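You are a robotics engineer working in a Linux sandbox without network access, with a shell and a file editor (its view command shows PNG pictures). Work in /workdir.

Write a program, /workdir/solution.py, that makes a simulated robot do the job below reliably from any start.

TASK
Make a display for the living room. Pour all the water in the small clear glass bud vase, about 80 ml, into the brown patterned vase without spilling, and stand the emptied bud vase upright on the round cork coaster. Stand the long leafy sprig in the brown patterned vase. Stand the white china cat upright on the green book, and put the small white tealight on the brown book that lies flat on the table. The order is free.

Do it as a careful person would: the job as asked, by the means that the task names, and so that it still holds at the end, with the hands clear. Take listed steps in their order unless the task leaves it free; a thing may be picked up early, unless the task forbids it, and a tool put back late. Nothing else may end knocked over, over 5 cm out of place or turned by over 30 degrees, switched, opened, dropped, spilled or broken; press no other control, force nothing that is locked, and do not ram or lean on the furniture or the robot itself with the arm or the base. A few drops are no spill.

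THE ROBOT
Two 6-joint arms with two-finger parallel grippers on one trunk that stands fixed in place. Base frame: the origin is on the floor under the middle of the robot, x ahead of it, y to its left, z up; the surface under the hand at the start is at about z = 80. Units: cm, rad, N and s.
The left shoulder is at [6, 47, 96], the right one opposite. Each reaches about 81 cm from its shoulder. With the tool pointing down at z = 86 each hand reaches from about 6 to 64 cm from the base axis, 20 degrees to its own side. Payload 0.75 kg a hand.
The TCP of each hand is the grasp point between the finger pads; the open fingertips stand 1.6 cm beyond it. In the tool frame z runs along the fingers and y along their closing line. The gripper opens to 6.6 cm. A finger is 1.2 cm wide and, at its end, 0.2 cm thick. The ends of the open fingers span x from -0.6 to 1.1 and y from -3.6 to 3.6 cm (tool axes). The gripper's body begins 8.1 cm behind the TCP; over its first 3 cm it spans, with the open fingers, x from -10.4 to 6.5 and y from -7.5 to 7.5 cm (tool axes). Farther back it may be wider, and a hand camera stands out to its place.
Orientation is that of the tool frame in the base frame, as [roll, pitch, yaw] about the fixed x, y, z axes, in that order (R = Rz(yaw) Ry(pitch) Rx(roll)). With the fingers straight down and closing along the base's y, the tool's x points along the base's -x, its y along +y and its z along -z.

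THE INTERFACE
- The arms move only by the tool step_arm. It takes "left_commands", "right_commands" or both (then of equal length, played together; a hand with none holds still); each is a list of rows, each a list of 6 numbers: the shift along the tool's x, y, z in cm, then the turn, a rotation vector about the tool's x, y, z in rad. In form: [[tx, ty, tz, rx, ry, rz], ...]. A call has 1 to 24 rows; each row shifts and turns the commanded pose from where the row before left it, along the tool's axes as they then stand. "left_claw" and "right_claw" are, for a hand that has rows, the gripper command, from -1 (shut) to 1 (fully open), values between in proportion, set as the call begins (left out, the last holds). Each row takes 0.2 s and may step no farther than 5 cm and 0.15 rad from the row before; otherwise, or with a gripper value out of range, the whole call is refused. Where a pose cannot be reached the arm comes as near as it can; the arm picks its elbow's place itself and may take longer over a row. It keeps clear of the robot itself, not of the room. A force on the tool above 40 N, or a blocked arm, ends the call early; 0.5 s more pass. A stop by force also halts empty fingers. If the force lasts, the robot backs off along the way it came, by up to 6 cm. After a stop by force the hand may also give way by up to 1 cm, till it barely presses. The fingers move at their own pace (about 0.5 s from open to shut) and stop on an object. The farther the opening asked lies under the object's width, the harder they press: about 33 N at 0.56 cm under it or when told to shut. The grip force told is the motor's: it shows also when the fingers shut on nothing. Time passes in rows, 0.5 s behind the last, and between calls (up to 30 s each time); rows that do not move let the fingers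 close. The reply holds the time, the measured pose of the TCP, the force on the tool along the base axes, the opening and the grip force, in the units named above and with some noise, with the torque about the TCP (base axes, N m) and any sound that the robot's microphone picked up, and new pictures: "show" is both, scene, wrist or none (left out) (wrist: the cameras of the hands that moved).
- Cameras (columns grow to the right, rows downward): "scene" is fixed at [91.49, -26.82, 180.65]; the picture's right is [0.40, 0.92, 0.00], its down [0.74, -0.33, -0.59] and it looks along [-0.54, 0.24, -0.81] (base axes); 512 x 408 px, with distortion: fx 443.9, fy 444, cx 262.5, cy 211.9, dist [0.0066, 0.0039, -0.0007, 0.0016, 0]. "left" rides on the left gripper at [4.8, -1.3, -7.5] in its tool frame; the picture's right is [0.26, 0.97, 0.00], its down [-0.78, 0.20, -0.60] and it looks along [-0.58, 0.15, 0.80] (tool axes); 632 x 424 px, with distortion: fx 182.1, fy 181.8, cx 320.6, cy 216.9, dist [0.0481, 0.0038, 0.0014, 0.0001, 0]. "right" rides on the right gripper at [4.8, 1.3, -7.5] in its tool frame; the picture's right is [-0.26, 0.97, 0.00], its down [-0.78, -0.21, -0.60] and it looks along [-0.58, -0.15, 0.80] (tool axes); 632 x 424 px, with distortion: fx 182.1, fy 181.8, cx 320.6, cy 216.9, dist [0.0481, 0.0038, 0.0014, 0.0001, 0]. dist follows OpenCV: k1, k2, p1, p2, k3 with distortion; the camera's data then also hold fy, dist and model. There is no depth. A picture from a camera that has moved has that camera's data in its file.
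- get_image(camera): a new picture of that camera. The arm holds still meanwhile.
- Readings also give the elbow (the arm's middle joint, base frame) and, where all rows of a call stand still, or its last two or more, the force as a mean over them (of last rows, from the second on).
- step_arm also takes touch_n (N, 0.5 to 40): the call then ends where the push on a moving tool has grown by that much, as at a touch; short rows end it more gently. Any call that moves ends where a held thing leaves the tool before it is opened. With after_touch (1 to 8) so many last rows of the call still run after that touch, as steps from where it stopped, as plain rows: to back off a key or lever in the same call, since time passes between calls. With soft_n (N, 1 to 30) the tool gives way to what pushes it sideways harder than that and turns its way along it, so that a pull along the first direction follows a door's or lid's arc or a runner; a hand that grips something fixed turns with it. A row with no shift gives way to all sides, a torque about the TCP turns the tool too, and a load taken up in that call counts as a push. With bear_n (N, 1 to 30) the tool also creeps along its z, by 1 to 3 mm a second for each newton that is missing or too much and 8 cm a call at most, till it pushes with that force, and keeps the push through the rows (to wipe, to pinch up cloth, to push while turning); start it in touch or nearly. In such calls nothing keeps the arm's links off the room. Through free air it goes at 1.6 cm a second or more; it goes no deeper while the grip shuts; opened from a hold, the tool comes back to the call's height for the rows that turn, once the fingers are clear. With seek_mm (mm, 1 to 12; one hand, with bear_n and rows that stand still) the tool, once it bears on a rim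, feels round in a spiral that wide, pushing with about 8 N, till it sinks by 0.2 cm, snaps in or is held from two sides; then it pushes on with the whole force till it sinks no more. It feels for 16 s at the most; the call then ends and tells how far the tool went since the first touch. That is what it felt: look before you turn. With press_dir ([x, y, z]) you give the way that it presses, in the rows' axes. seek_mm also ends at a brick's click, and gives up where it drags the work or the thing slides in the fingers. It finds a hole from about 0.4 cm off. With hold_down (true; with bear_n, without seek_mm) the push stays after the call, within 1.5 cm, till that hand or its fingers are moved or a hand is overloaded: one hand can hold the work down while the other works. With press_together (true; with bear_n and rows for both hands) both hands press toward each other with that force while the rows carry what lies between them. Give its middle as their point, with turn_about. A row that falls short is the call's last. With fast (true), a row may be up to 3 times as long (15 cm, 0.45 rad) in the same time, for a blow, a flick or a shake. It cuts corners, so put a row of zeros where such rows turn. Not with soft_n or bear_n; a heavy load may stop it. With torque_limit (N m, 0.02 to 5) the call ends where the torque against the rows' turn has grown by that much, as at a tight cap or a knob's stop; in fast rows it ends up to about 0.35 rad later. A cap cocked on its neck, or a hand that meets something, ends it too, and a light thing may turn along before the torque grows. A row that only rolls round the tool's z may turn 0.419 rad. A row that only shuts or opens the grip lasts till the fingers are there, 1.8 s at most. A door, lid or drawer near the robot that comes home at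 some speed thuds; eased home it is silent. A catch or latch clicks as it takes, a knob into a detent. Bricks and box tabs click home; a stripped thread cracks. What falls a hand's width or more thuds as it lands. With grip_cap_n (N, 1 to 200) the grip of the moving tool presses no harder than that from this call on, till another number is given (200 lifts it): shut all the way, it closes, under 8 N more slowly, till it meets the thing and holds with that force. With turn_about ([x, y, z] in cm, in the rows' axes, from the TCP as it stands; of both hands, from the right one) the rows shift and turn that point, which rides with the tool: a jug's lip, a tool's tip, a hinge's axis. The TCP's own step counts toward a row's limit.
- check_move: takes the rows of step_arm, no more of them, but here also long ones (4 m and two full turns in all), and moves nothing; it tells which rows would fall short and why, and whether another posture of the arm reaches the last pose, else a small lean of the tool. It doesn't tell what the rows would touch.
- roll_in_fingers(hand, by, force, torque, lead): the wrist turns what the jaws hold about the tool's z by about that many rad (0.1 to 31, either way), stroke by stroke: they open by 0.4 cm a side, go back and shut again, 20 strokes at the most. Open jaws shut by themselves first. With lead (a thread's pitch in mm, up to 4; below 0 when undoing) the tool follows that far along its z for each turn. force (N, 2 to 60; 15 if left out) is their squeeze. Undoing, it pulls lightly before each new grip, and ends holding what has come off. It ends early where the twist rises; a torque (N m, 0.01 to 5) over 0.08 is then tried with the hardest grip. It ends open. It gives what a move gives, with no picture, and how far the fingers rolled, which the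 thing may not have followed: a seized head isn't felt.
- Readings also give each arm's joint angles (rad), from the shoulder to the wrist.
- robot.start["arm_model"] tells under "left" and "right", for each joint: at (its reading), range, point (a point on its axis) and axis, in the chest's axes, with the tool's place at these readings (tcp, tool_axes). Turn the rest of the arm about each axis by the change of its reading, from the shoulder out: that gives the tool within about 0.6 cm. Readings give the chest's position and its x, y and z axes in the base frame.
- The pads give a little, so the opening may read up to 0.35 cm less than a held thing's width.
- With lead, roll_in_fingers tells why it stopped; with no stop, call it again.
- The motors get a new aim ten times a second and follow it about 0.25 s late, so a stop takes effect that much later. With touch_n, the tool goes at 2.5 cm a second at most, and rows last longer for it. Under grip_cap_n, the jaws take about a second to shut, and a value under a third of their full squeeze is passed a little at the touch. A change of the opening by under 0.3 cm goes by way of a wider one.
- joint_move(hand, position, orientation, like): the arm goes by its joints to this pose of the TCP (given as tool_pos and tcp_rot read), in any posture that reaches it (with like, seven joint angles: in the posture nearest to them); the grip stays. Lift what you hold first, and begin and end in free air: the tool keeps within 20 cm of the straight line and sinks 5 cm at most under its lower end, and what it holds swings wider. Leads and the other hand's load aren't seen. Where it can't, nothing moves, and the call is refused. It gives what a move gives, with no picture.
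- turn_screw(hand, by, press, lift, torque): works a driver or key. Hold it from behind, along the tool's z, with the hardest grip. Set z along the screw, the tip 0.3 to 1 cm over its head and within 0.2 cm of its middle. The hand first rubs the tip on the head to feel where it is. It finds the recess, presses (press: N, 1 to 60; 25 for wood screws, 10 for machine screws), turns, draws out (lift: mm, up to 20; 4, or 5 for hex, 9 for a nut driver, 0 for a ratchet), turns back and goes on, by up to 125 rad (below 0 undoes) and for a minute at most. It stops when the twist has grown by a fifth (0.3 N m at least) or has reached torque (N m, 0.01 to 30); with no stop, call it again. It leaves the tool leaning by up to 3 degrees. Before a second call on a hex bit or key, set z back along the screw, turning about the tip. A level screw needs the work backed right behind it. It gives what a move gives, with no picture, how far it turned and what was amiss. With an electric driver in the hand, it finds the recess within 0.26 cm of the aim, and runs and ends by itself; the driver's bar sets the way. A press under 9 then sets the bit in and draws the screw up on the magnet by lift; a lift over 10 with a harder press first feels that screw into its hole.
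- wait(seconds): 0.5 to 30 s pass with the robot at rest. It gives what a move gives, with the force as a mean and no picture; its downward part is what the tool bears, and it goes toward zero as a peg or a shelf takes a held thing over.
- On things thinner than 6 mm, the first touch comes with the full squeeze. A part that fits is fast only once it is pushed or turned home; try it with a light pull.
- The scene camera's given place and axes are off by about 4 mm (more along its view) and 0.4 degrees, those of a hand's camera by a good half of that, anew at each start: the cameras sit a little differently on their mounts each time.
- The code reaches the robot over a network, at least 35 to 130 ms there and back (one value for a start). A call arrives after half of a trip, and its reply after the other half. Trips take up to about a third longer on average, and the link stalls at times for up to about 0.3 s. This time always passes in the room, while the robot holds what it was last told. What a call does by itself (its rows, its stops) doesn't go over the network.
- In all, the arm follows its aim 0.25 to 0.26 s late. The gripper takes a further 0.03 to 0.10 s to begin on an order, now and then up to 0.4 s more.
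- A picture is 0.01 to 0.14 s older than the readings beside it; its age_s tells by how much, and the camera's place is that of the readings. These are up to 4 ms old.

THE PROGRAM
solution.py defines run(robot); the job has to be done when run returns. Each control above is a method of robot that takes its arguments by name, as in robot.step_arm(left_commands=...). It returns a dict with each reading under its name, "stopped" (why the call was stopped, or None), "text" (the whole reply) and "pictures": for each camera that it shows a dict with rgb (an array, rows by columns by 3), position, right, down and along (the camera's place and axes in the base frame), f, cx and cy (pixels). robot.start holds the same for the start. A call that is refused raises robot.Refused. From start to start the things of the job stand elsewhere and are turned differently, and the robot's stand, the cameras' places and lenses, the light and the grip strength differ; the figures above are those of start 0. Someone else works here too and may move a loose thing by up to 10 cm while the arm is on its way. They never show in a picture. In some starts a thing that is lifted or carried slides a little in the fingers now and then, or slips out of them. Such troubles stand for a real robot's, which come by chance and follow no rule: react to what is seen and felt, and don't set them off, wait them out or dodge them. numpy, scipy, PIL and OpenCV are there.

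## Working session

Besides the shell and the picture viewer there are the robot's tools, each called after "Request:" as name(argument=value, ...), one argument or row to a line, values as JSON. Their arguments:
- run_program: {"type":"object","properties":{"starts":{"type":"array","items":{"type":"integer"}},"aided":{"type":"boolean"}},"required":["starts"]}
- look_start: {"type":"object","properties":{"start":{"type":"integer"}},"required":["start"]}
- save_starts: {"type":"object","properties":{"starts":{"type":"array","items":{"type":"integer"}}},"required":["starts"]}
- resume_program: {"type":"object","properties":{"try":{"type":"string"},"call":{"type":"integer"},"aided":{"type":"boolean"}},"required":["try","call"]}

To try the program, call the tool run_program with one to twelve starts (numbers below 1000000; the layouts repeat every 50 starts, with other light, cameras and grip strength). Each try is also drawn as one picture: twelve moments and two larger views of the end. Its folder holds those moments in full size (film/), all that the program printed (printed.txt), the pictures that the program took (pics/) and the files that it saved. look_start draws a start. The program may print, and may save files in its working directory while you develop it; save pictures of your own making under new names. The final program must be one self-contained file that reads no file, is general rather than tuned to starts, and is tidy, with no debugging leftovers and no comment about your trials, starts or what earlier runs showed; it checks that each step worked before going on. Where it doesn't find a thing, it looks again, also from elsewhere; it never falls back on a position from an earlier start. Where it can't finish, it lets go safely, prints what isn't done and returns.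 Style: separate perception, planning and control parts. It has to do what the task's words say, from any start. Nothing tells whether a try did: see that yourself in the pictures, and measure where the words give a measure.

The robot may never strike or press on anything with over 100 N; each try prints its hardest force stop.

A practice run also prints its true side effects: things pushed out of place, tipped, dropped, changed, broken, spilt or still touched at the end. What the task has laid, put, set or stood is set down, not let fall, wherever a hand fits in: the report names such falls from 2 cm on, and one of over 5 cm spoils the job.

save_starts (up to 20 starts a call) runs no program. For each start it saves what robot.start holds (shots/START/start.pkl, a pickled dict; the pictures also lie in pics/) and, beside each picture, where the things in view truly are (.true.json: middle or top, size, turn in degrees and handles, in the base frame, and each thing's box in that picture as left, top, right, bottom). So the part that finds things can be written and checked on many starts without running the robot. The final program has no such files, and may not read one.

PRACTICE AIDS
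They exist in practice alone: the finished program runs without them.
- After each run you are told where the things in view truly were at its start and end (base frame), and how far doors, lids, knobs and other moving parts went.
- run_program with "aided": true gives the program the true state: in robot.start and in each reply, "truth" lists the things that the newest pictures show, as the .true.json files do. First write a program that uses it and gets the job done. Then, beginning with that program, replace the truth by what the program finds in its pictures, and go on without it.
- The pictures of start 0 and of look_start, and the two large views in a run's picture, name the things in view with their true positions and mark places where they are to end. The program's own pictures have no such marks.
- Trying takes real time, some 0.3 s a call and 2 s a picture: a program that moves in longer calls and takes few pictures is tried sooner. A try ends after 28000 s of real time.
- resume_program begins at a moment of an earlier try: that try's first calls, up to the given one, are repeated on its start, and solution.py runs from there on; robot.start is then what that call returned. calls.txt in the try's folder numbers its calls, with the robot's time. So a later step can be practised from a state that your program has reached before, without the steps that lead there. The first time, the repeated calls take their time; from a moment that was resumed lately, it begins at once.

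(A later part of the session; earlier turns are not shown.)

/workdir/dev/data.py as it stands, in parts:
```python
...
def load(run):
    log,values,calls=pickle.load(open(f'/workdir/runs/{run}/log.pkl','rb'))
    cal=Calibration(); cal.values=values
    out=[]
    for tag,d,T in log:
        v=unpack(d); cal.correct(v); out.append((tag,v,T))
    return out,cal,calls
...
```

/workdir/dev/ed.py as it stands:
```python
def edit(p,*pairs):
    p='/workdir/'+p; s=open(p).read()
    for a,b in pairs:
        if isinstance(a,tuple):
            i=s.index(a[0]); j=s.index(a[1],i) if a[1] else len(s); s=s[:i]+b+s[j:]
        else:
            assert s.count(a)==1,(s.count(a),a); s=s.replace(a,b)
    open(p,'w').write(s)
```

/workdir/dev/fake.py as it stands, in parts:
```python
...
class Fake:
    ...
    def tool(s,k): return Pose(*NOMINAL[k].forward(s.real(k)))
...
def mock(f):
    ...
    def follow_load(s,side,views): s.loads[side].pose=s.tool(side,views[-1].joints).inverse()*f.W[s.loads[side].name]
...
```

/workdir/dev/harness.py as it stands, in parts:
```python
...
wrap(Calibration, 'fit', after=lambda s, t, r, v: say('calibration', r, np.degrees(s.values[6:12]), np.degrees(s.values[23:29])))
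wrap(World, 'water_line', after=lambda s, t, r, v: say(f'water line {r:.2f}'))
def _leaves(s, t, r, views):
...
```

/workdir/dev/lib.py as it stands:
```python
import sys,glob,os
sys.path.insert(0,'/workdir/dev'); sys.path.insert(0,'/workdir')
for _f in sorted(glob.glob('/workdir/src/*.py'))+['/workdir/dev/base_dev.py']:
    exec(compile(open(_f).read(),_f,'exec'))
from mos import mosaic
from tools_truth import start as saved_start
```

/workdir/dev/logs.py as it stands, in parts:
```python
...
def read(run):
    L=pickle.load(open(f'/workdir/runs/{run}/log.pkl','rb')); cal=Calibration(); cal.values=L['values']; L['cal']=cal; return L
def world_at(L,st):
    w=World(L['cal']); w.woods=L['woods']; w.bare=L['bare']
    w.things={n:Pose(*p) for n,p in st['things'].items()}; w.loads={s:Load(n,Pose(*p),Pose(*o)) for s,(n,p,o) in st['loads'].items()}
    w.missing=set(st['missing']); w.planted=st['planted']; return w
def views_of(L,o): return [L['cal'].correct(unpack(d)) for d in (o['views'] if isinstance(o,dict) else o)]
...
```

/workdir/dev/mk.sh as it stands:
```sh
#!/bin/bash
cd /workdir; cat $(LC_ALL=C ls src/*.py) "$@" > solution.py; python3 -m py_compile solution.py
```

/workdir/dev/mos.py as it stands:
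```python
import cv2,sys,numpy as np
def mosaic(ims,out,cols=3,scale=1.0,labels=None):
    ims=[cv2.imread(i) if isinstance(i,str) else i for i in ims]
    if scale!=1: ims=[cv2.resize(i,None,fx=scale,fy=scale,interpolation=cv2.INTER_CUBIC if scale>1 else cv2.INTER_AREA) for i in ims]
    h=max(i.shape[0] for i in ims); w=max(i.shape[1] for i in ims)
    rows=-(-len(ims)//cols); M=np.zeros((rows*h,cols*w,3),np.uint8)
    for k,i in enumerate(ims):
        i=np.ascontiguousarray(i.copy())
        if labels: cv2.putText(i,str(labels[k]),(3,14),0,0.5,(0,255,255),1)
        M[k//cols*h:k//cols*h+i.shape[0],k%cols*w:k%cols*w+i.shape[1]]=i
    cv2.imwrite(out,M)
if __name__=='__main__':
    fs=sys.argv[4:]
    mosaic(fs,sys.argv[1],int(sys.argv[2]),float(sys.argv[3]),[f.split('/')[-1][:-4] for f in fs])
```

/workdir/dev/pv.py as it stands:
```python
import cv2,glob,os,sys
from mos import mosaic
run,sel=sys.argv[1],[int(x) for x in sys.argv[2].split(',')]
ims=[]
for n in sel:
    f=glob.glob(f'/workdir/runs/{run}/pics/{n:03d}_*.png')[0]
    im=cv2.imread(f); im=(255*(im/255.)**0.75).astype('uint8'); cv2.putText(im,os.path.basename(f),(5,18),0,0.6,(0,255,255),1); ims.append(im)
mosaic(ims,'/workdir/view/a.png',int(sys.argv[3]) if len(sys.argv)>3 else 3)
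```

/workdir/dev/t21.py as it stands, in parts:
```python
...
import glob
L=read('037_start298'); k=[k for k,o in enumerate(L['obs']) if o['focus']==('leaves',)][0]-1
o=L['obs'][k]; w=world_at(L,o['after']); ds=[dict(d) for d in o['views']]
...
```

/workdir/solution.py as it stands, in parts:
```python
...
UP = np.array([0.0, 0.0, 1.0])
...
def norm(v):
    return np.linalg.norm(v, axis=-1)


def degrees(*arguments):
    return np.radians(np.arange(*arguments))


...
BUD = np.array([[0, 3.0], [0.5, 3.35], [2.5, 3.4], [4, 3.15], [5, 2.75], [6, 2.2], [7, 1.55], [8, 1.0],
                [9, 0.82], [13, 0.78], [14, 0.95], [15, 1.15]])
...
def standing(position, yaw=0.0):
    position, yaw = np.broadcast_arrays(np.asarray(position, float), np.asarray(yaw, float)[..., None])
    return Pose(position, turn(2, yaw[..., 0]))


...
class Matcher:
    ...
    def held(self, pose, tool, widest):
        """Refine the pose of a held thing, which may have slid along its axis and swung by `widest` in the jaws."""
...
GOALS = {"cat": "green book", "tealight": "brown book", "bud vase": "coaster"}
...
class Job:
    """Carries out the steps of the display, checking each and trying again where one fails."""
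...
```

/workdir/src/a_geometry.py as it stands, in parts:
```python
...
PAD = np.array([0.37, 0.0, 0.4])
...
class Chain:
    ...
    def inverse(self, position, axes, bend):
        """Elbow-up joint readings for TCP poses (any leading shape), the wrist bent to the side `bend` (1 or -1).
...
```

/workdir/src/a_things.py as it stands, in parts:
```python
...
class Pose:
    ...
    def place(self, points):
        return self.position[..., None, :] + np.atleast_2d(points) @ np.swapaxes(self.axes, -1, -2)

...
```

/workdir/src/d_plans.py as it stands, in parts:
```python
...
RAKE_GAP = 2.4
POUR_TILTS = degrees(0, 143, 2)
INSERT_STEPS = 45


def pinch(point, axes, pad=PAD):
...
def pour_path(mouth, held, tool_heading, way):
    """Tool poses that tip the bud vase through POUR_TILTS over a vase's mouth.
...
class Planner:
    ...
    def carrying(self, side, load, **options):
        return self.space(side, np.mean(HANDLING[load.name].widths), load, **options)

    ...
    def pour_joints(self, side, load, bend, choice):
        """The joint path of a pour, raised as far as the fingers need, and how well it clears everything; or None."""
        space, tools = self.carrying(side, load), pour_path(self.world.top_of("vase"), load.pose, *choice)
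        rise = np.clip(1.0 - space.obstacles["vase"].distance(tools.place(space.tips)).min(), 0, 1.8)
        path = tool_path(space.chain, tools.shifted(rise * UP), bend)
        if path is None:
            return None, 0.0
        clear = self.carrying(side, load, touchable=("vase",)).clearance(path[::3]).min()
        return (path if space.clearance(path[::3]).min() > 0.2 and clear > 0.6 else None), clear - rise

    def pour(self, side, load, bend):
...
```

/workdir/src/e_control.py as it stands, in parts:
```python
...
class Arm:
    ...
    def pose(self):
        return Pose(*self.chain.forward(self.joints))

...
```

View /workdir/runs/039_start322/film.png

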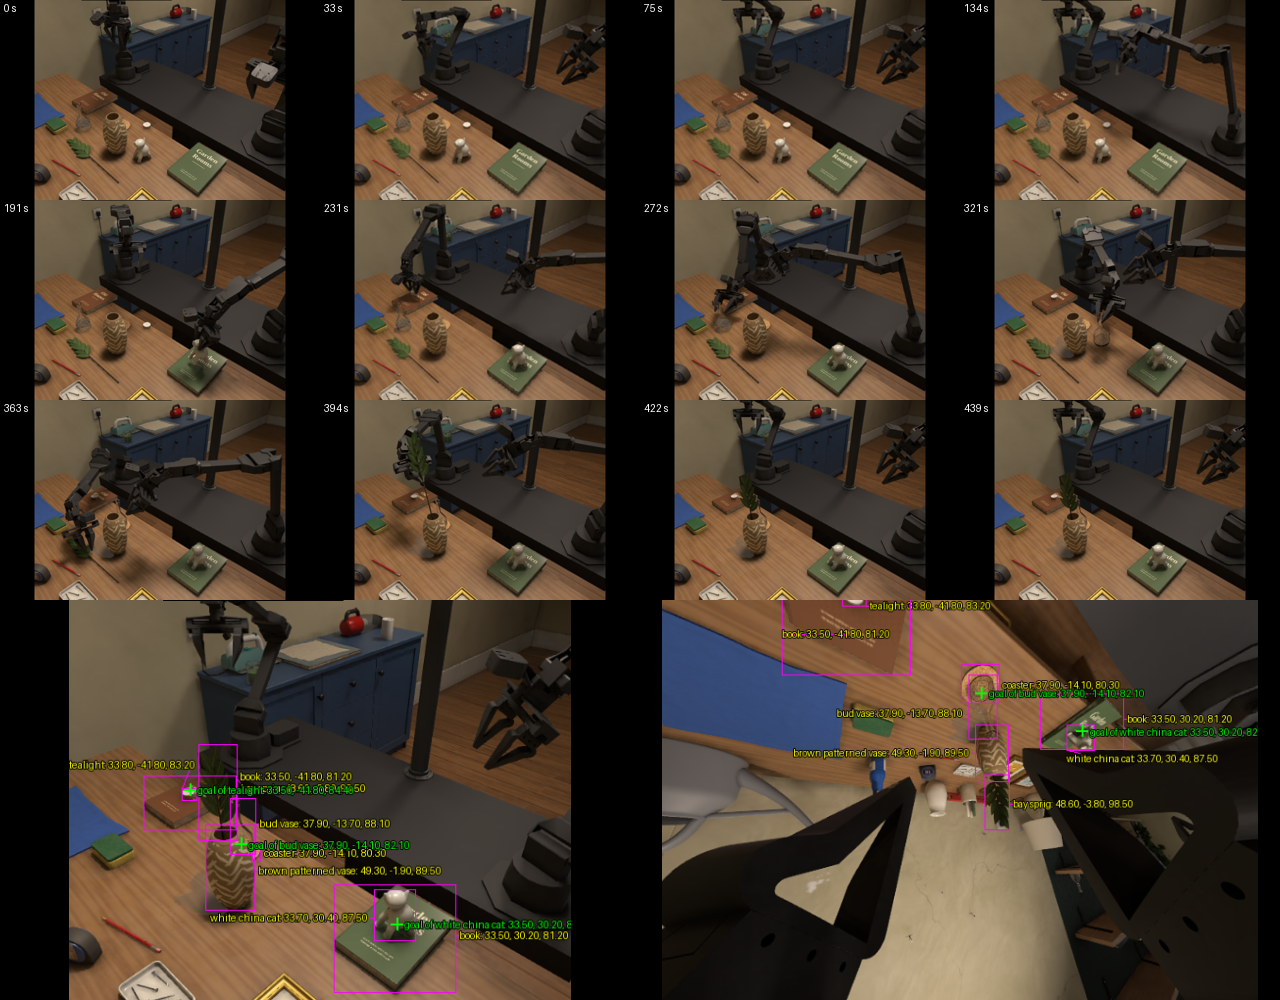

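View /workdir/runs/039_start313/film.png

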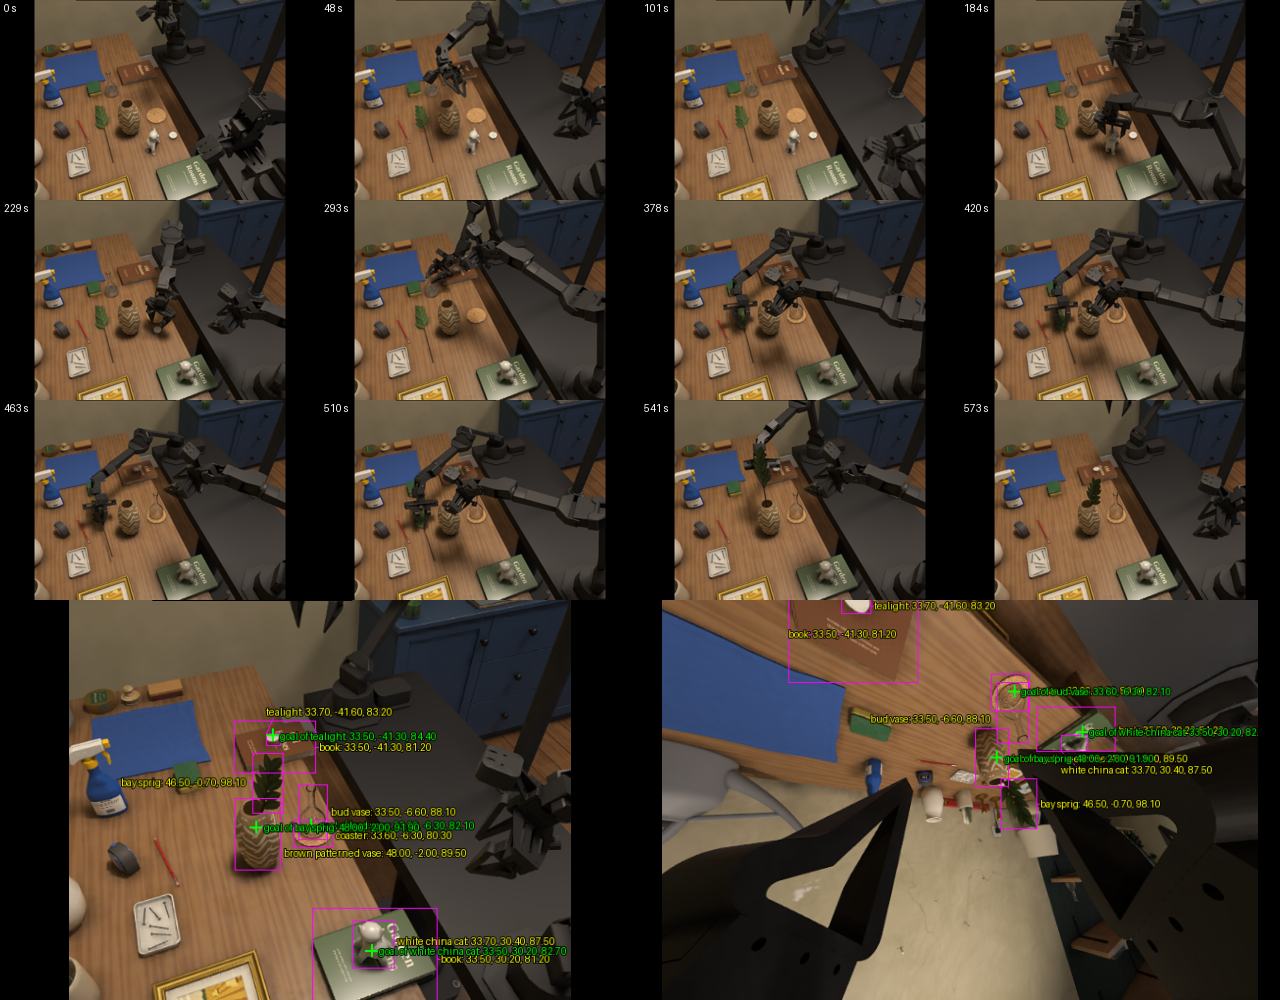

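```bash
cd /workdir/dev; python3 pv.py 039_start322 166,167,168,171,172,173,181,182,183 3; cp ../view/a.png ../view/a1.png; python3 - <<'E'
import cv2,glob,numpy as np,os
from mos import mosaic
ims=[]
for d in sorted(glob.glob('/workdir/runs/039_*')):
    calls=[l.split() for l in open(d+'/calls.txt') if l[0].isdigit()]
    w=[i for i,c in enumerate(calls) if c[-1]=='wait'][0]
    n=sum(c[-1]=='get_image' for c in calls[:w]); fs=sorted(glob.glob(d+'/pics/*.png'))
    total=sum(c[-1]=='get_image' for c in calls); fs=fs[len(fs)-total:]
    for tag,k in (('before',n-5),('after',n+1)):
        im=(255*(cv2.imread(fs[k])/255.)**0.7).astype('uint8')[0:260,190:450]; im=cv2.resize(im,(312,312))
        cv2.putText(im,d[-3:]+' '+tag+' '+os.path.basename(fs[k])[:-4],(4,304),0,0.5,(0,255,255),1); ims.append(im)
mosaic(ims,'/workdir/view/a2.png',6)
E
```

```text
(no output)
```

View /workdir/view/a1.png

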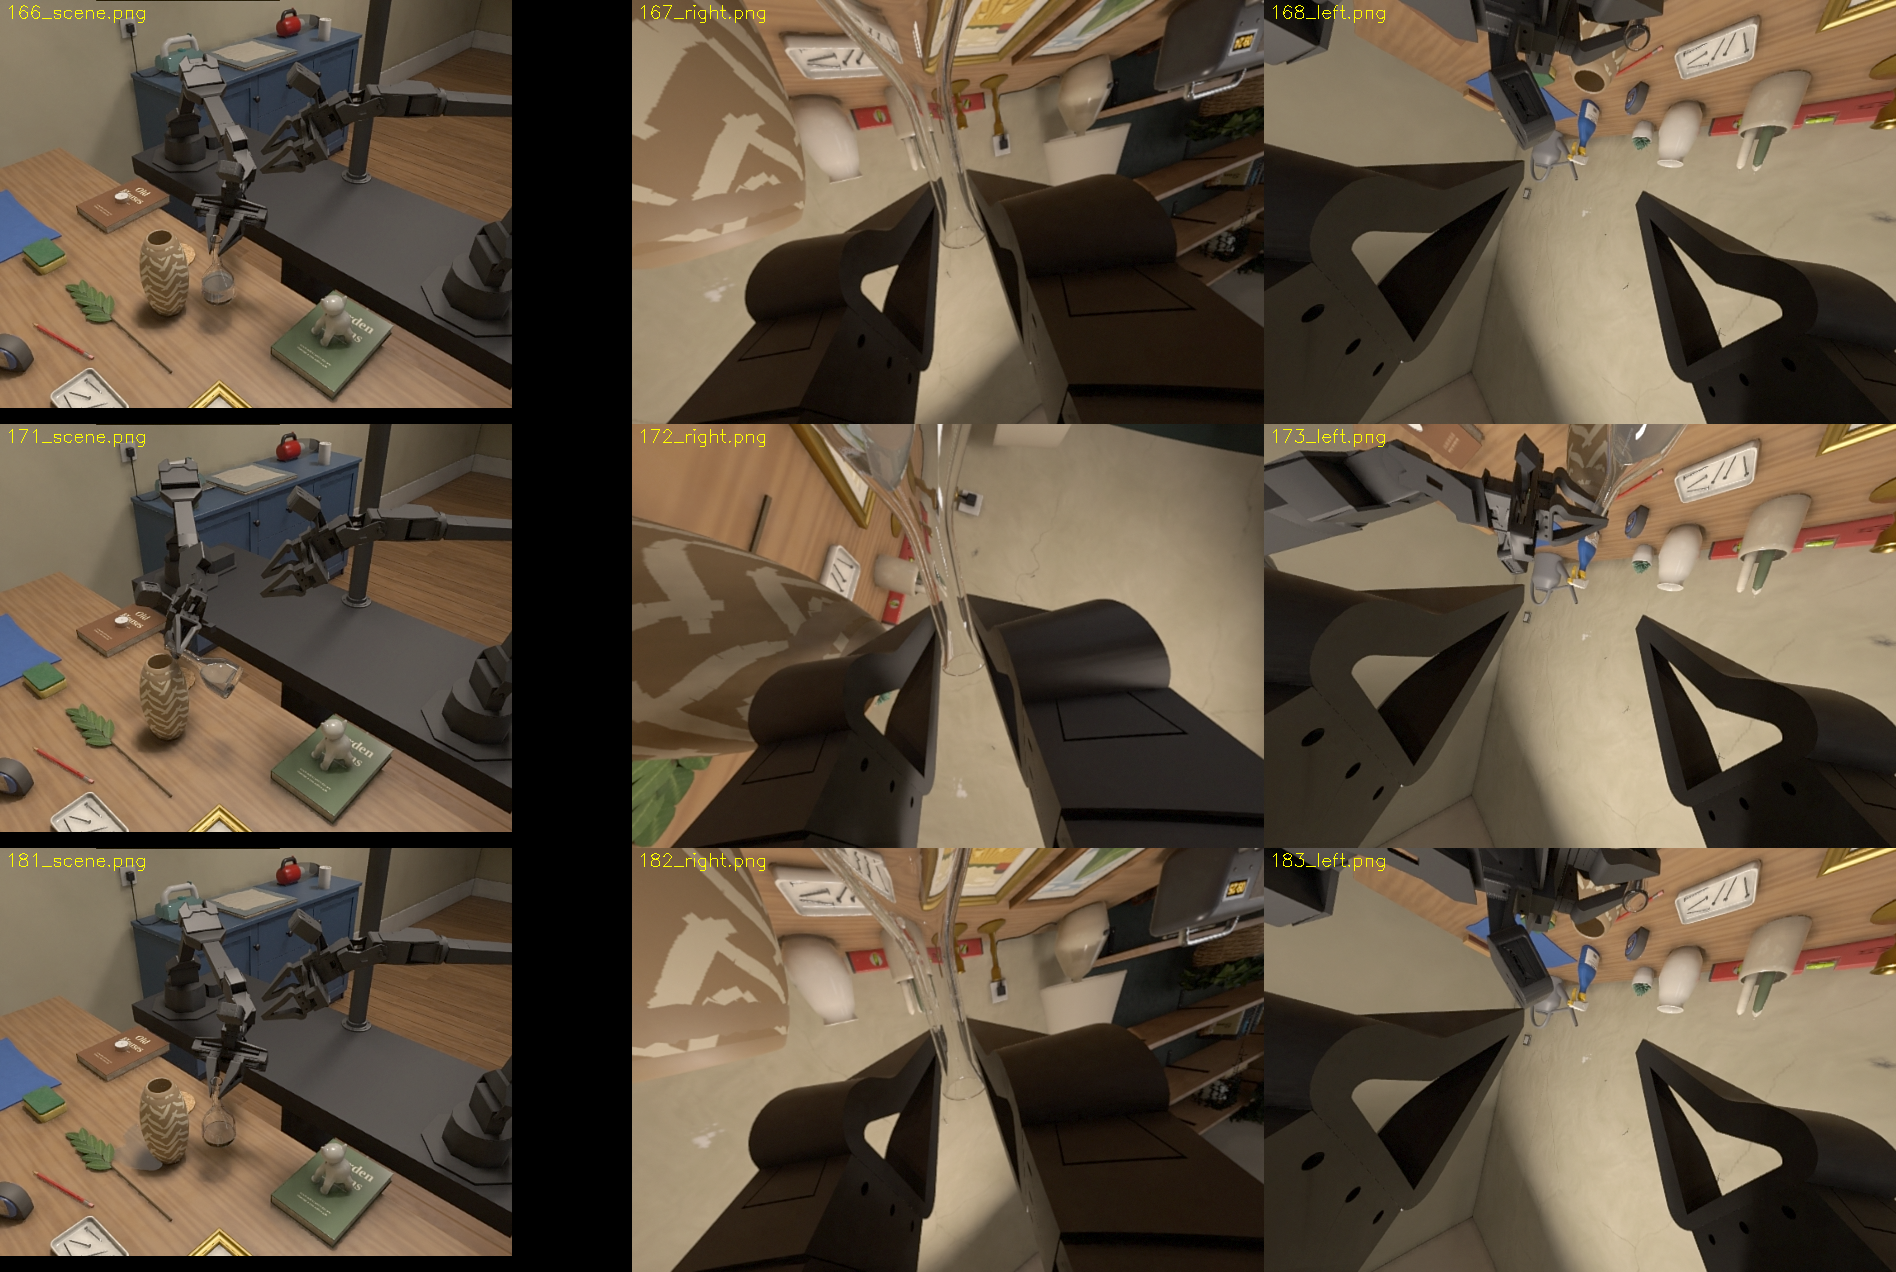

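View /workdir/view/a2.png

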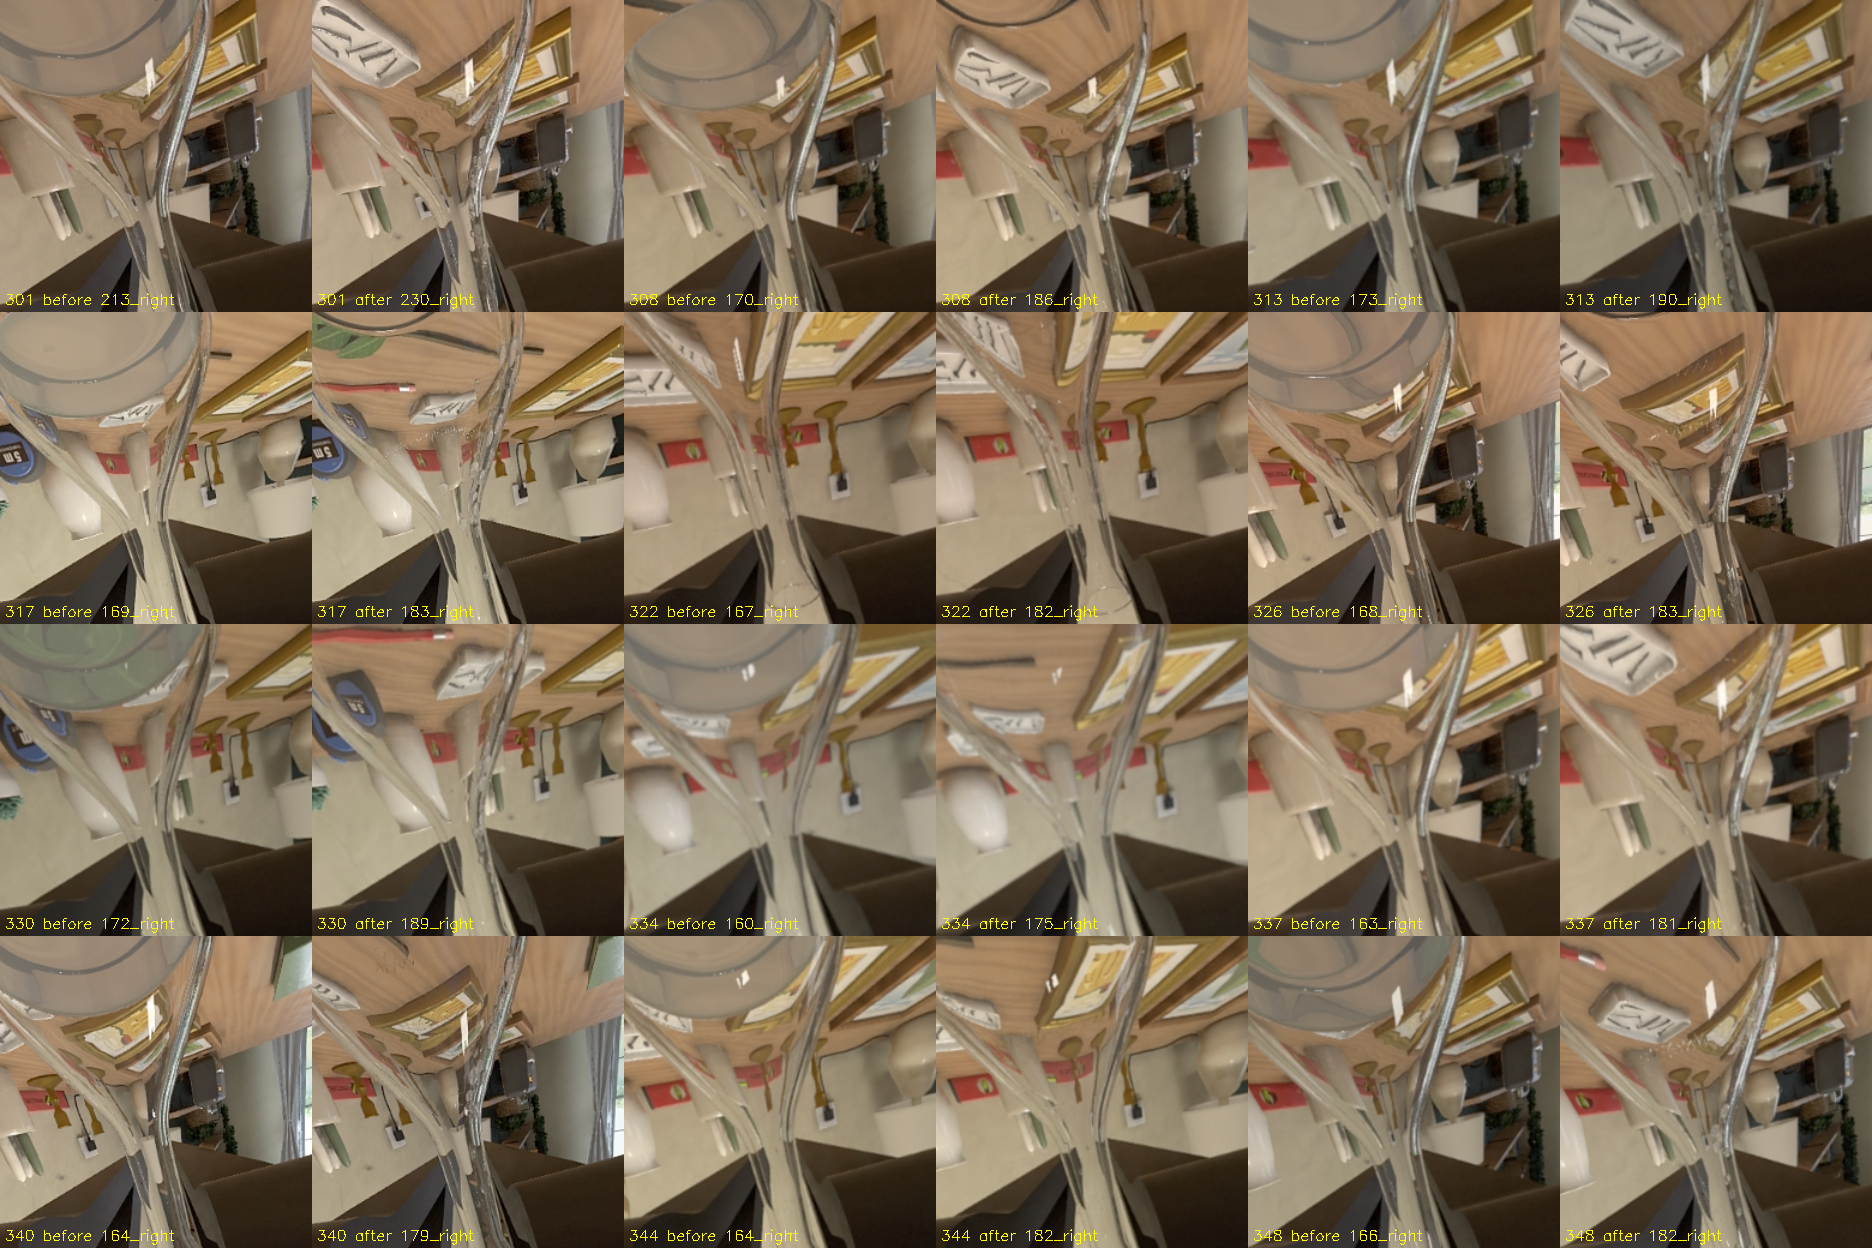

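```bash
cd /workdir/dev; export OMP_NUM_THREADS=1 OPENBLAS_NUM_THREADS=1; cat > t22.py <<'E'
from logs import *
import re
out=[]
for f in sorted(glob.glob('/workdir/runs/0[23]*/trace.txt')):
    s=open(f).read()
    if '>> tip' not in s: continue
    part=s[s.index('>> pour'):]; part=part[:part.index('water line')] if 'water line' in part else part
    d=[float(m.split()[2]) for m in re.findall(r'HELD bud v \S+ d=\[([^\]]*)\]',part)]
    out.append((round(sum(d),1),f.split('/')[-2],'TROUBLE' in part))
print(len(out),sorted(out)[:14],sorted(out)[-2:])
L=read('037_start298'); o=[o for o in L['obs'] if o['focus']==('bud vase','vase')][0]
for run,n in (('039_start322','167'),('039_start344','164')):
    import json
    w=world_at(L,o['before']); d=dict([v for v in o['views'] if v['source']=='right'][0])
    d['rgb']=cv2.imread(f'/workdir/runs/{run}/pics/{n}_right.png')[...,::-1].copy()
    v=views_of(L,[d]); h0=w.loads['right'].pose.inverse().place(PAD)[0,2]; w.follow_load('right',v)
    print(run,'grip height',round(h0,1),'->',round(w.loads['right'].pose.inverse().place(PAD)[0,2],1),w.missing)
E
timeout 60 python3 t22.py
```

```text
48 [(-3.2, '023_start73', True), (-3.2, '024_start123', False), (-0.9, '033_start45', True), (-0.7, '028_start45', False), (-0.6, '023_start13', False), (-0.6, '024_start86', False), (-0.6, '037_start271', False), (-0.2, '032_start45', False), (-0.2, '035_start223', False), (-0.2, '035_start227', False), (-0.1, '035_start242', False), (-0.0, '023_start24', False), (-0.0, '023_start61', False), (0.0, '023_start70', False)] [(0.4, '029_start52', False), (0.4, '035_start245', False)]
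039_start322 grip height 9.9 -> 13.3 set()
039_start344 grip height 9.9 -> 10.1 set()
```

```bash
cd /workdir/dev; export OMP_NUM_THREADS=1 OPENBLAS_NUM_THREADS=1; python3 - <<'E'
from ed import edit
edit('src/d_plans.py',
('''POUR_TILTS = degrees(0, 143, 2)
''','''POUR_TILTS = degrees(0, 143, 2)
# The length of the bud vase's neck that has to stand out beyond the pads for a pour.
FREE_NECK = 3.0
'''),
('''        space, tools = self.carrying(side, load), pour_path(''','''        if BUD[-1, 0] - load.pose.inverse().place(PAD)[0, 2] < FREE_NECK:
            return None, 0.0
        space, tools = self.carrying(side, load), pour_path('''))
E
cd ..; dev/mk.sh; awk 'length>120{print FILENAME": "FNR}' solution.py; diff final_v3.py solution.py; cd dev; cat > t23.py <<'E'
from fake import *
class Slide(Fake):
    done=False
    def step_arm(s,**k):
        r=Fake.step_arm(s,**k)
        for side,(n,p) in list(s.held.items()):
            if n=='bud vase' and not s.done and s.W[n].position[2]>83.8:
                s.held[side]=(n,p*standing(-3.3*UP)); s.W[n]=s.tool(side)*s.held[side][1]; s.done=True; print('slid')
        return r
f=Slide(22); mock(f); T=Job.tip
Job.tip=lambda s,a,c:(print('tip with grip at',s.world.loads[a.side].pose.inverse().place(PAD)[0,2].round(1)),T(s,a,c))[1]
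run(f); print([round(float(norm((f.W[a].position-f.W[b].position)[:2])),1) for a,b in list(GOALS.items())+[('sprig','vase')]])
E
timeout 70 python3 t23.py; cp ../solution.py ../final_v4.py
```

```text
1372a1373,1374
> # The length of the bud vase's neck that has to stand out beyond the pads for a pour.
> FREE_NECK = 3.0
1660a1663,1664
>         if BUD[-1, 0] - load.pose.inverse().place(PAD)[0, 2] < FREE_NECK:
>             return None, 0.0
slid
Trouble: the right hand cannot go on with the bud vase as it holds it.
tip with grip at 10.4
[0.0, 0.0, 0.0, 0.0]
```

Request:
run_program(
  starts=[352,356,360,365,370,372,378,383,388,397],
  aided=false,
)

```text
start 352: the program ran to its end; ended at 466 s after 255 calls; force stops 0; side effects: none; picture: runs/040_start352/film.png
truly, at the start (base frame, cm): bud vase middle [46.9, -32.4, 87.5], turned -106.0 degrees; brown patterned vase middle [49.3, -14.3, 89.5], turned -101.0 degrees; coaster middle [34.3, -15.3, 80.3], turned 100.0 degrees; bay sprig middle [60.1, -11.0, 80.5], turned 0.0 degrees; white china cat middle [40.6, 8.3, 85.1], turned -130.0 degrees; book middle [33.5, 25.3, 81.2], turned -180.0 degrees; tealight middle [37.2, -2.7, 80.8], turned -174.0 degrees; book middle [33.5, -46.7, 81.2], turned -180.0 degrees
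truly, at the end (base frame, cm): bud vase middle [34.2, -15.6, 88.1], turned -78.0 degrees; brown patterned vase middle [49.3, -14.3, 89.5], turned -102.0 degrees; coaster middle [34.3, -15.3, 80.3], turned 100.0 degrees; bay sprig middle [48.6, -16.1, 98.1], turned 171.0 degrees; white china cat middle [33.6, 25.5, 87.5], turned -40.0 degrees; book middle [33.5, 25.2, 81.2], turned 179.0 degrees; tealight middle [33.5, -46.7, 83.2], turned 137.0 degrees; book middle [33.6, -46.9, 81.2], turned 180.0 degrees
truly, parts that move: water mister trigger turns from 0 (shut) to 20 (open) degrees: -0 at the start, -0 to -0 on the way, -0 at the end; third table drawer slides from 0 (shut) to 340 (open) mm: 0 at the start, 0 to 0 on the way, 0 at the end; radio tuning knob turns from 0 (shut) to 270 (open) degrees: 0 at the start, 0 to 0 on the way, 0 at the end; radio volume knob turns from 0 (shut) to 270 (open) degrees: 0 at the start, 0 to 0 on the way, 0 at the end; second table drawer slides from 0 (shut) to 340 (open) mm: 0 at the start, 0 to 0 on the way, 0 at the end

start 356: the program ran to its end; ended at 618 s after 355 calls; force stops 1, the hardest at 40 N; side effects: none; picture: runs/040_start356/film.png
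truly, at the start (base frame, cm): bud vase middle [55.4, -22.9, 87.5], turned -8.0 degrees; brown patterned vase middle [49.7, -3.4, 89.5], turned 116.0 degrees; coaster middle [41.3, -23.7, 80.3], turned 143.0 degrees; bay sprig middle [65.1, -6.0, 80.5], turned 0.0 degrees; white china cat middle [41.8, 15.2, 85.1], turned -138.0 degrees; book middle [38.5, 30.2, 81.2], turned -180.0 degrees; tealight middle [36.8, 5.0, 80.8], turned -106.0 degrees; book middle [38.5, -41.8, 81.2], turned -180.0 degrees
truly, at the end (base frame, cm): bud vase middle [41.4, -23.7, 88.1], turned -1.0 degrees; brown patterned vase middle [55.6, -1.6, 89.5], turned 119.0 degrees; coaster middle [41.3, -23.7, 80.3], turned 143.0 degrees; bay sprig middle [53.8, -1.4, 98.2], turned -98.0 degrees; white china cat middle [38.4, 29.8, 87.5], turned 151.0 degrees; book middle [38.5, 30.2, 81.2], turned -178.0 degrees; tealight middle [38.4, -41.9, 83.2], turned -157.0 degrees; book middle [38.5, -41.8, 81.2], turned -180.0 degrees
truly, parts that move: water mister trigger turns from 0 (shut) to 20 (open) degrees: -0 at the start, -0 to -0 on the way, -0 at the end; third table drawer slides from 0 (shut) to 340 (open) mm: 0 at the start, 0 to 0 on the way, 0 at the end; radio tuning knob turns from 0 (shut) to 270 (open) degrees: 0 at the start, 0 to 0 on the way, 0 at the end; radio volume knob turns from 0 (shut) to 270 (open) degrees: 0 at the start, 0 to 0 on the way, 0 at the end; second table drawer slides from 0 (shut) to 340 (open) mm: 0 at the start, 0 to 0 on the way, 0 at the end
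Trouble: the left hand cannot go on with the sprig as it holds it.
Trouble: the left arm was stopped: stopped in row 13 (left hand): the held thing left the tool; the commanded pose is now the measured one.

start 360: the program ran to its end; ended at 465 s after 251 calls; force stops 0; side effects: none; picture: runs/040_start360/film.png
truly, at the start (base frame, cm): bud vase middle [46.4, -28.8, 87.5], turned 166.0 degrees; brown patterned vase middle [47.9, -8.0, 89.5], turned -17.0 degrees; coaster middle [33.5, -25.4, 80.3], turned -118.0 degrees; bay sprig middle [60.1, -6.0, 80.5], turned 0.0 degrees; white china cat middle [48.4, 5.6, 85.1], turned 21.0 degrees; book middle [33.5, 30.3, 81.2], turned -180.0 degrees; tealight middle [28.9, 0.1, 80.8], turned 12.0 degrees; book middle [33.5, -41.7, 81.2], turned -180.0 degrees
truly, at the end (base frame, cm): bud vase middle [33.4, -25.6, 88.1], turned 156.0 degrees; brown patterned vase middle [47.9, -8.0, 89.5], turned -18.0 degrees; coaster middle [33.5, -25.4, 80.3], turned -118.0 degrees; bay sprig middle [46.2, -8.4, 98.2], turned 2.0 degrees; white china cat middle [34.0, 30.2, 87.5], turned -80.0 degrees; book middle [33.5, 30.2, 81.2], turned -177.0 degrees; tealight middle [33.7, -41.5, 83.2], turned -36.0 degrees; book middle [33.6, -41.3, 81.2], turned -180.0 degrees
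truly, parts that move: water mister trigger turns from 0 (shut) to 20 (open) degrees: -0 at the start, -0 to -0 on the way, -0 at the end; third table drawer slides from 0 (shut) to 340 (open) mm: 0 at the start, 0 to 0 on the way, 0 at the end; radio tuning knob turns from 0 (shut) to 270 (open) degrees: 0 at the start, 0 to 0 on the way, 0 at the end; radio volume knob turns from 0 (shut) to 270 (open) degrees: 0 at the start, 0 to 0 on the way, 0 at the end

start 365: the program ran to its end; ended at 425 s after 235 calls; force stops 0; side effects: none; picture: runs/040_start365/film.png
truly, at the start (base frame, cm): bud vase middle [48.0, -16.1, 87.5], turned 156.0 degrees; brown patterned vase middle [35.5, -9.3, 89.5], turned -96.0 degrees; coaster middle [33.6, -23.3, 80.3], turned 128.0 degrees; bay sprig middle [60.1, -6.0, 80.5], turned 0.0 degrees; white china cat middle [44.8, 16.9, 85.1], turned -32.0 degrees; book middle [33.5, 30.2, 81.2], turned -180.0 degrees; tealight middle [30.6, 9.0, 80.8], turned -12.0 degrees; book middle [33.5, -41.8, 81.2], turned -180.0 degrees
truly, at the end (base frame, cm): bud vase middle [33.6, -23.5, 88.1], turned 161.0 degrees; brown patterned vase middle [35.5, -9.3, 89.5], turned -96.0 degrees; coaster middle [33.6, -23.3, 80.3], turned 128.0 degrees; bay sprig middle [37.4, -8.7, 98.4], turned 79.0 degrees; white china cat middle [33.6, 30.4, 87.5], turned -30.0 degrees; book middle [33.5, 30.2, 81.2], turned 180.0 degrees; tealight middle [33.9, -41.7, 83.2], turned -42.0 degrees; book middle [33.5, -41.8, 81.2], turned 180.0 degrees
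truly, parts that move: water mister trigger turns from 0 (shut) to 20 (open) degrees: -0 at the start, -0 to -0 on the way, -0 at the end; third table drawer slides from 0 (shut) to 340 (open) mm: 0 at the start, 0 to 0 on the way, 0 at the end; radio tuning knob turns from 0 (shut) to 270 (open) degrees: 0 at the start, 0 to 0 on the way, 0 at the end; radio volume knob turns from 0 (shut) to 270 (open) degrees: 0 at the start, 0 to 0 on the way, 0 at the end; second table drawer slides from 0 (shut) to 340 (open) mm: 0 at the start, 0 to 0 on the way, 0 at the end; right table drawer slides from 0 (shut) to 340 (open) mm: 0 at the start, 0 to 0 on the way, 0 at the end

start 370: the program ran to its end; ended at 489 s after 275 calls; force stops 0; side effects: none; picture: runs/040_start370/film.png
truly, at the start (base frame, cm): bud vase middle [44.9, -20.1, 87.5], turned -86.0 degrees; brown patterned vase middle [48.7, -9.6, 89.5], turned 2.0 degrees; coaster middle [34.5, -25.6, 80.3], turned -2.0 degrees; bay sprig middle [60.1, -6.0, 80.5], turned 0.0 degrees; white china cat middle [49.6, 14.5, 85.1], turned -160.0 degrees; book middle [33.5, 30.2, 81.2], turned -180.0 degrees; tealight middle [37.0, 4.9, 80.8], turned 128.0 degrees; book middle [33.5, -41.8, 81.2], turned -180.0 degrees
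truly, at the end (base frame, cm): bud vase middle [34.2, -25.7, 88.1], turned -82.0 degrees; brown patterned vase middle [48.7, -9.6, 89.5], turned 2.0 degrees; coaster middle [34.5, -25.6, 80.3], turned -2.0 degrees; bay sprig middle [50.7, -9.8, 98.4], turned 32.0 degrees; white china cat middle [33.5, 30.0, 87.5], turned 151.0 degrees; book middle [33.5, 30.2, 81.2], turned -179.0 degrees; tealight middle [33.5, -42.2, 83.2], turned 76.0 degrees; book middle [33.7, -42.4, 81.2], turned 180.0 degrees
truly, parts that move: water mister trigger turns from 0 (shut) to 20 (open) degrees: -0 at the start, -0 to -0 on the way, -0 at the end; third table drawer slides from 0 (shut) to 340 (open) mm: 0 at the start, 0 to 0 on the way, 0 at the end; radio tuning knob turns from 0 (shut) to 270 (open) degrees: 0 at the start, 0 to 0 on the way, 0 at the end; radio volume knob turns from 0 (shut) to 270 (open) degrees: 0 at the start, 0 to 0 on the way, 0 at the end; second table drawer slides from 0 (shut) to 340 (open) mm: 0 at the start, 0 to 0 on the way, 0 at the end
Trouble: the cat has slipped out of the fingers.

start 372: the program ran to its end; ended at 673 s after 373 calls; force stops 0; side effects: none; picture: runs/040_start372/film.png
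truly, at the start (base frame, cm): bud vase middle [51.2, -25.8, 87.5], turned -94.0 degrees; brown patterned vase middle [49.3, -1.9, 89.5], turned 178.0 degrees; coaster middle [37.9, -14.1, 80.3], turned 0.0 degrees; bay sprig middle [60.1, -6.0, 80.5], turned 0.0 degrees; white china cat middle [44.7, 9.4, 85.1], turned -17.0 degrees; book middle [33.5, 30.2, 81.2], turned -180.0 degrees; tealight middle [29.2, -3.8, 80.8], turned 144.0 degrees; book middle [33.5, -41.8, 81.2], turned -180.0 degrees
truly, at the end (base frame, cm): bud vase middle [37.8, -14.2, 88.1], turned -73.0 degrees; brown patterned vase middle [49.0, -2.0, 89.5], turned 179.0 degrees; coaster middle [37.9, -14.1, 80.3], turned 0.0 degrees; bay sprig middle [49.4, -0.2, 98.2], turned -159.0 degrees; white china cat middle [33.6, 30.4, 87.5], turned -39.0 degrees; book middle [33.5, 30.2, 81.2], turned 180.0 degrees; tealight middle [33.8, -41.8, 83.2], turned 94.0 degrees; book middle [33.5, -41.8, 81.2], turned -180.0 degrees
truly, parts that move: water mister trigger turns from 0 (shut) to 20 (open) degrees: -0 at the start, -0 to -0 on the way, -0 at the end; third table drawer slides from 0 (shut) to 340 (open) mm: 0 at the start, 0 to 0 on the way, 0 at the end; radio tuning knob turns from 0 (shut) to 270 (open) degrees: 0 at the start, 0 to 0 on the way, 0 at the end; radio volume knob turns from 0 (shut) to 270 (open) degrees: 0 at the start, 0 to 0 on the way, 0 at the end; second table drawer slides from 0 (shut) to 340 (open) mm: 0 at the start, 0 to 0 on the way, 0 at the end
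Trouble: the right arm was stopped: stopped in row 9 (right hand): the held thing left the tool; the commanded pose is now the measured one.
Trouble: the right arm was stopped: stopped in row 10 (right hand): the held thing left the tool; the commanded pose is now the measured one.
Trouble: the left arm was stopped: stopped in row 11 (left hand): the held thing left the tool; the commanded pose is now the measured one.
Trouble: no grasp on the sprig is within reach.
Trouble: there is no clear way for the right arm.
Trouble: the left arm was stopped: stopped in row 13 (left hand): the held thing left the tool; the commanded pose is now the measured one.

start 378: the program ran to its end; ended at 472 s after 261 calls; force stops 0; side effects: none; picture: runs/040_start378/film.png
truly, at the start (base frame, cm): bud vase middle [50.8, -6.8, 87.5], turned -101.0 degrees; brown patterned vase middle [48.8, 10.5, 89.5], turned -79.0 degrees; coaster middle [37.5, -17.2, 80.3], turned 171.0 degrees; bay sprig middle [60.1, -1.0, 80.5], turned 0.0 degrees; white china cat middle [35.3, 10.5, 85.1], turned -149.0 degrees; book middle [33.5, 35.3, 81.2], turned -180.0 degrees; tealight middle [37.0, -2.6, 80.8], turned -7.0 degrees; book middle [33.5, -36.7, 81.2], turned -180.0 degrees
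truly, at the end (base frame, cm): bud vase middle [38.0, -17.3, 88.1], turned -121.0 degrees; brown patterned vase middle [48.8, 10.5, 89.5], turned -79.0 degrees; coaster middle [37.5, -17.2, 80.3], turned 171.0 degrees; bay sprig middle [47.1, 9.9, 98.2], turned 62.0 degrees; white china cat middle [33.5, 34.8, 87.5], turned 160.0 degrees; book middle [33.5, 35.2, 81.2], turned -176.0 degrees; tealight middle [33.7, -37.1, 83.2], turned -32.0 degrees; book middle [33.6, -36.9, 81.2], turned -180.0 degrees
truly, parts that move: water mister trigger turns from 0 (shut) to 20 (open) degrees: -0 at the start, -0 to -0 on the way, -0 at the end; third table drawer slides from 0 (shut) to 340 (open) mm: 0 at the start, 0 to 0 on the way, 0 at the end; radio tuning knob turns from 0 (shut) to 270 (open) degrees: 0 at the start, 0 to 0 on the way, 0 at the end; radio volume knob turns from 0 (shut) to 270 (open) degrees: 0 at the start, 0 to 0 on the way, 0 at the end; second table drawer slides from 0 (shut) to 340 (open) mm: 0 at the start, 0 to 0 on the way, 0 at the end

start 383: the program ran to its end; ended at 452 s after 243 calls; force stops 1, the hardest at 40 N; side effects: none; picture: runs/040_start383/film.png
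truly, at the start (base frame, cm): bud vase middle [49.4, -19.5, 87.5], turned -47.0 degrees; brown patterned vase middle [47.7, -5.7, 89.5], turned -120.0 degrees; coaster middle [31.2, -18.5, 80.3], turned 6.0 degrees; bay sprig middle [60.1, -11.0, 80.5], turned 0.0 degrees; white china cat middle [49.1, 10.1, 85.1], turned -173.0 degrees; book middle [33.5, 25.3, 81.2], turned -180.0 degrees; tealight middle [32.5, -2.4, 80.8], turned 121.0 degrees; book middle [33.5, -46.7, 81.2], turned -180.0 degrees
truly, at the end (base frame, cm): bud vase middle [31.9, -17.5, 88.1], turned -27.0 degrees; brown patterned vase middle [47.7, -5.7, 89.5], turned -120.0 degrees; coaster middle [31.2, -18.4, 80.3], turned 6.0 degrees; bay sprig middle [47.2, -7.6, 98.4], turned 148.0 degrees; white china cat middle [33.3, 25.0, 87.5], turned 140.0 degrees; book middle [33.5, 25.2, 81.2], turned -179.0 degrees; tealight middle [33.5, -46.8, 83.2], turned 71.0 degrees; book middle [33.6, -46.8, 81.2], turned 180.0 degrees
truly, parts that move: water mister trigger turns from 0 (shut) to 20 (open) degrees: -0 at the start, -0 to -0 on the way, -0 at the end; third table drawer slides from 0 (shut) to 340 (open) mm: 0 at the start, 0 to 0 on the way, 0 at the end; radio tuning knob turns from 0 (shut) to 270 (open) degrees: 0 at the start, 0 to 0 on the way, 0 at the end; radio volume knob turns from 0 (shut) to 270 (open) degrees: 0 at the start, 0 to 0 on the way, 0 at the end; second table drawer slides from 0 (shut) to 340 (open) mm: 0 at the start, 0 to 0 on the way, 0 at the end; right table drawer slides from 0 (shut) to 340 (open) mm: 0 at the start, 0 to 0 on the way, 0 at the end

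start 388: the program ran to its end; ended at 484 s after 287 calls; force stops 0; side effects: none; picture: runs/040_start388/film.png
truly, at the start (base frame, cm): bud vase middle [47.9, -18.0, 87.5], turned 37.0 degrees; brown patterned vase middle [50.2, 2.7, 89.5], turned -94.0 degrees; coaster middle [32.1, -24.5, 80.3], turned 5.0 degrees; bay sprig middle [60.1, -6.0, 80.5], turned 0.0 degrees; white china cat middle [33.3, 6.2, 85.1], turned -155.0 degrees; book middle [33.5, 30.3, 81.2], turned -180.0 degrees; tealight middle [38.2, -7.8, 80.8], turned 173.0 degrees; book middle [33.5, -41.7, 81.2], turned -180.0 degrees
truly, at the end (base frame, cm): bud vase middle [31.8, -24.7, 88.1], turned 75.0 degrees; brown patterned vase middle [50.2, 2.7, 89.5], turned -94.0 degrees; coaster middle [32.1, -24.5, 80.3], turned 5.0 degrees; bay sprig middle [48.5, 1.7, 98.5], turned 101.0 degrees; white china cat middle [33.5, 30.0, 87.5], turned 150.0 degrees; book middle [33.5, 30.2, 81.2], turned -179.0 degrees; tealight middle [33.7, -41.8, 83.2], turned -68.0 degrees; book middle [33.5, -41.7, 81.2], turned -180.0 degrees
truly, parts that move: water mister trigger turns from 0 (shut) to 20 (open) degrees: -0 at the start, -0 to -0 on the way, -0 at the end; third table drawer slides from 0 (shut) to 340 (open) mm: 0 at the start, 0 to 0 on the way, 0 at the end; radio tuning knob turns from 0 (shut) to 270 (open) degrees: 0 at the start, 0 to 0 on the way, 0 at the end; radio volume knob turns from 0 (shut) to 270 (open) degrees: 0 at the start, 0 to 0 on the way, 0 at the end; second table drawer slides from 0 (shut) to 340 (open) mm: 0 at the start, 0 to 0 on the way, 0 at the end
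Trouble: the right hand cannot go on with the bud vase as it holds it.

start 397: the program ran to its end; ended at 473 s after 276 calls; force stops 0; side effects: none; picture: runs/040_start397/film.png
truly, at the start (base frame, cm): bud vase middle [49.5, -24.2, 87.5], turned -74.0 degrees; brown patterned vase middle [40.8, -7.8, 89.5], turned -173.0 degrees; coaster middle [32.2, -22.7, 80.3], turned -74.0 degrees; bay sprig middle [60.1, -6.0, 80.5], turned 0.0 degrees; white china cat middle [48.2, 16.7, 85.1], turned 82.0 degrees; book middle [33.5, 30.2, 81.2], turned -180.0 degrees; tealight middle [34.6, 5.1, 80.8], turned 176.0 degrees; book middle [33.5, -41.8, 81.2], turned -180.0 degrees
truly, at the end (base frame, cm): bud vase middle [31.9, -22.8, 88.1], turned -63.0 degrees; brown patterned vase middle [40.8, -7.8, 89.5], turned -173.0 degrees; coaster middle [32.2, -22.7, 80.3], turned -74.0 degrees; bay sprig middle [40.6, -6.0, 98.1], turned 143.0 degrees; white china cat middle [33.8, 29.9, 87.5], turned 150.0 degrees; book middle [33.5, 30.2, 81.2], turned -178.0 degrees; tealight middle [33.6, -42.1, 83.2], turned 117.0 degrees; book middle [33.7, -42.1, 81.2], turned -180.0 degrees
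truly, parts that move: water mister trigger turns from 0 (shut) to 20 (open) degrees: -0 at the start, -0 to -0 on the way, -0 at the end; third table drawer slides from 0 (shut) to 340 (open) mm: 0 at the start, 0 to 0 on the way, 0 at the end; radio tuning knob turns from 0 (shut) to 270 (open) degrees: 0 at the start, 0 to 0 on the way, 0 at the end; radio volume knob turns from 0 (shut) to 270 (open) degrees: 0 at the start, 0 to 0 on the way, 0 at the end; second table drawer slides from 0 (shut) to 340 (open) mm: 0 at the start, 0 to 0 on the way, 0 at the end
Trouble: the right hand cannot go on with the bud vase as it holds it.
```

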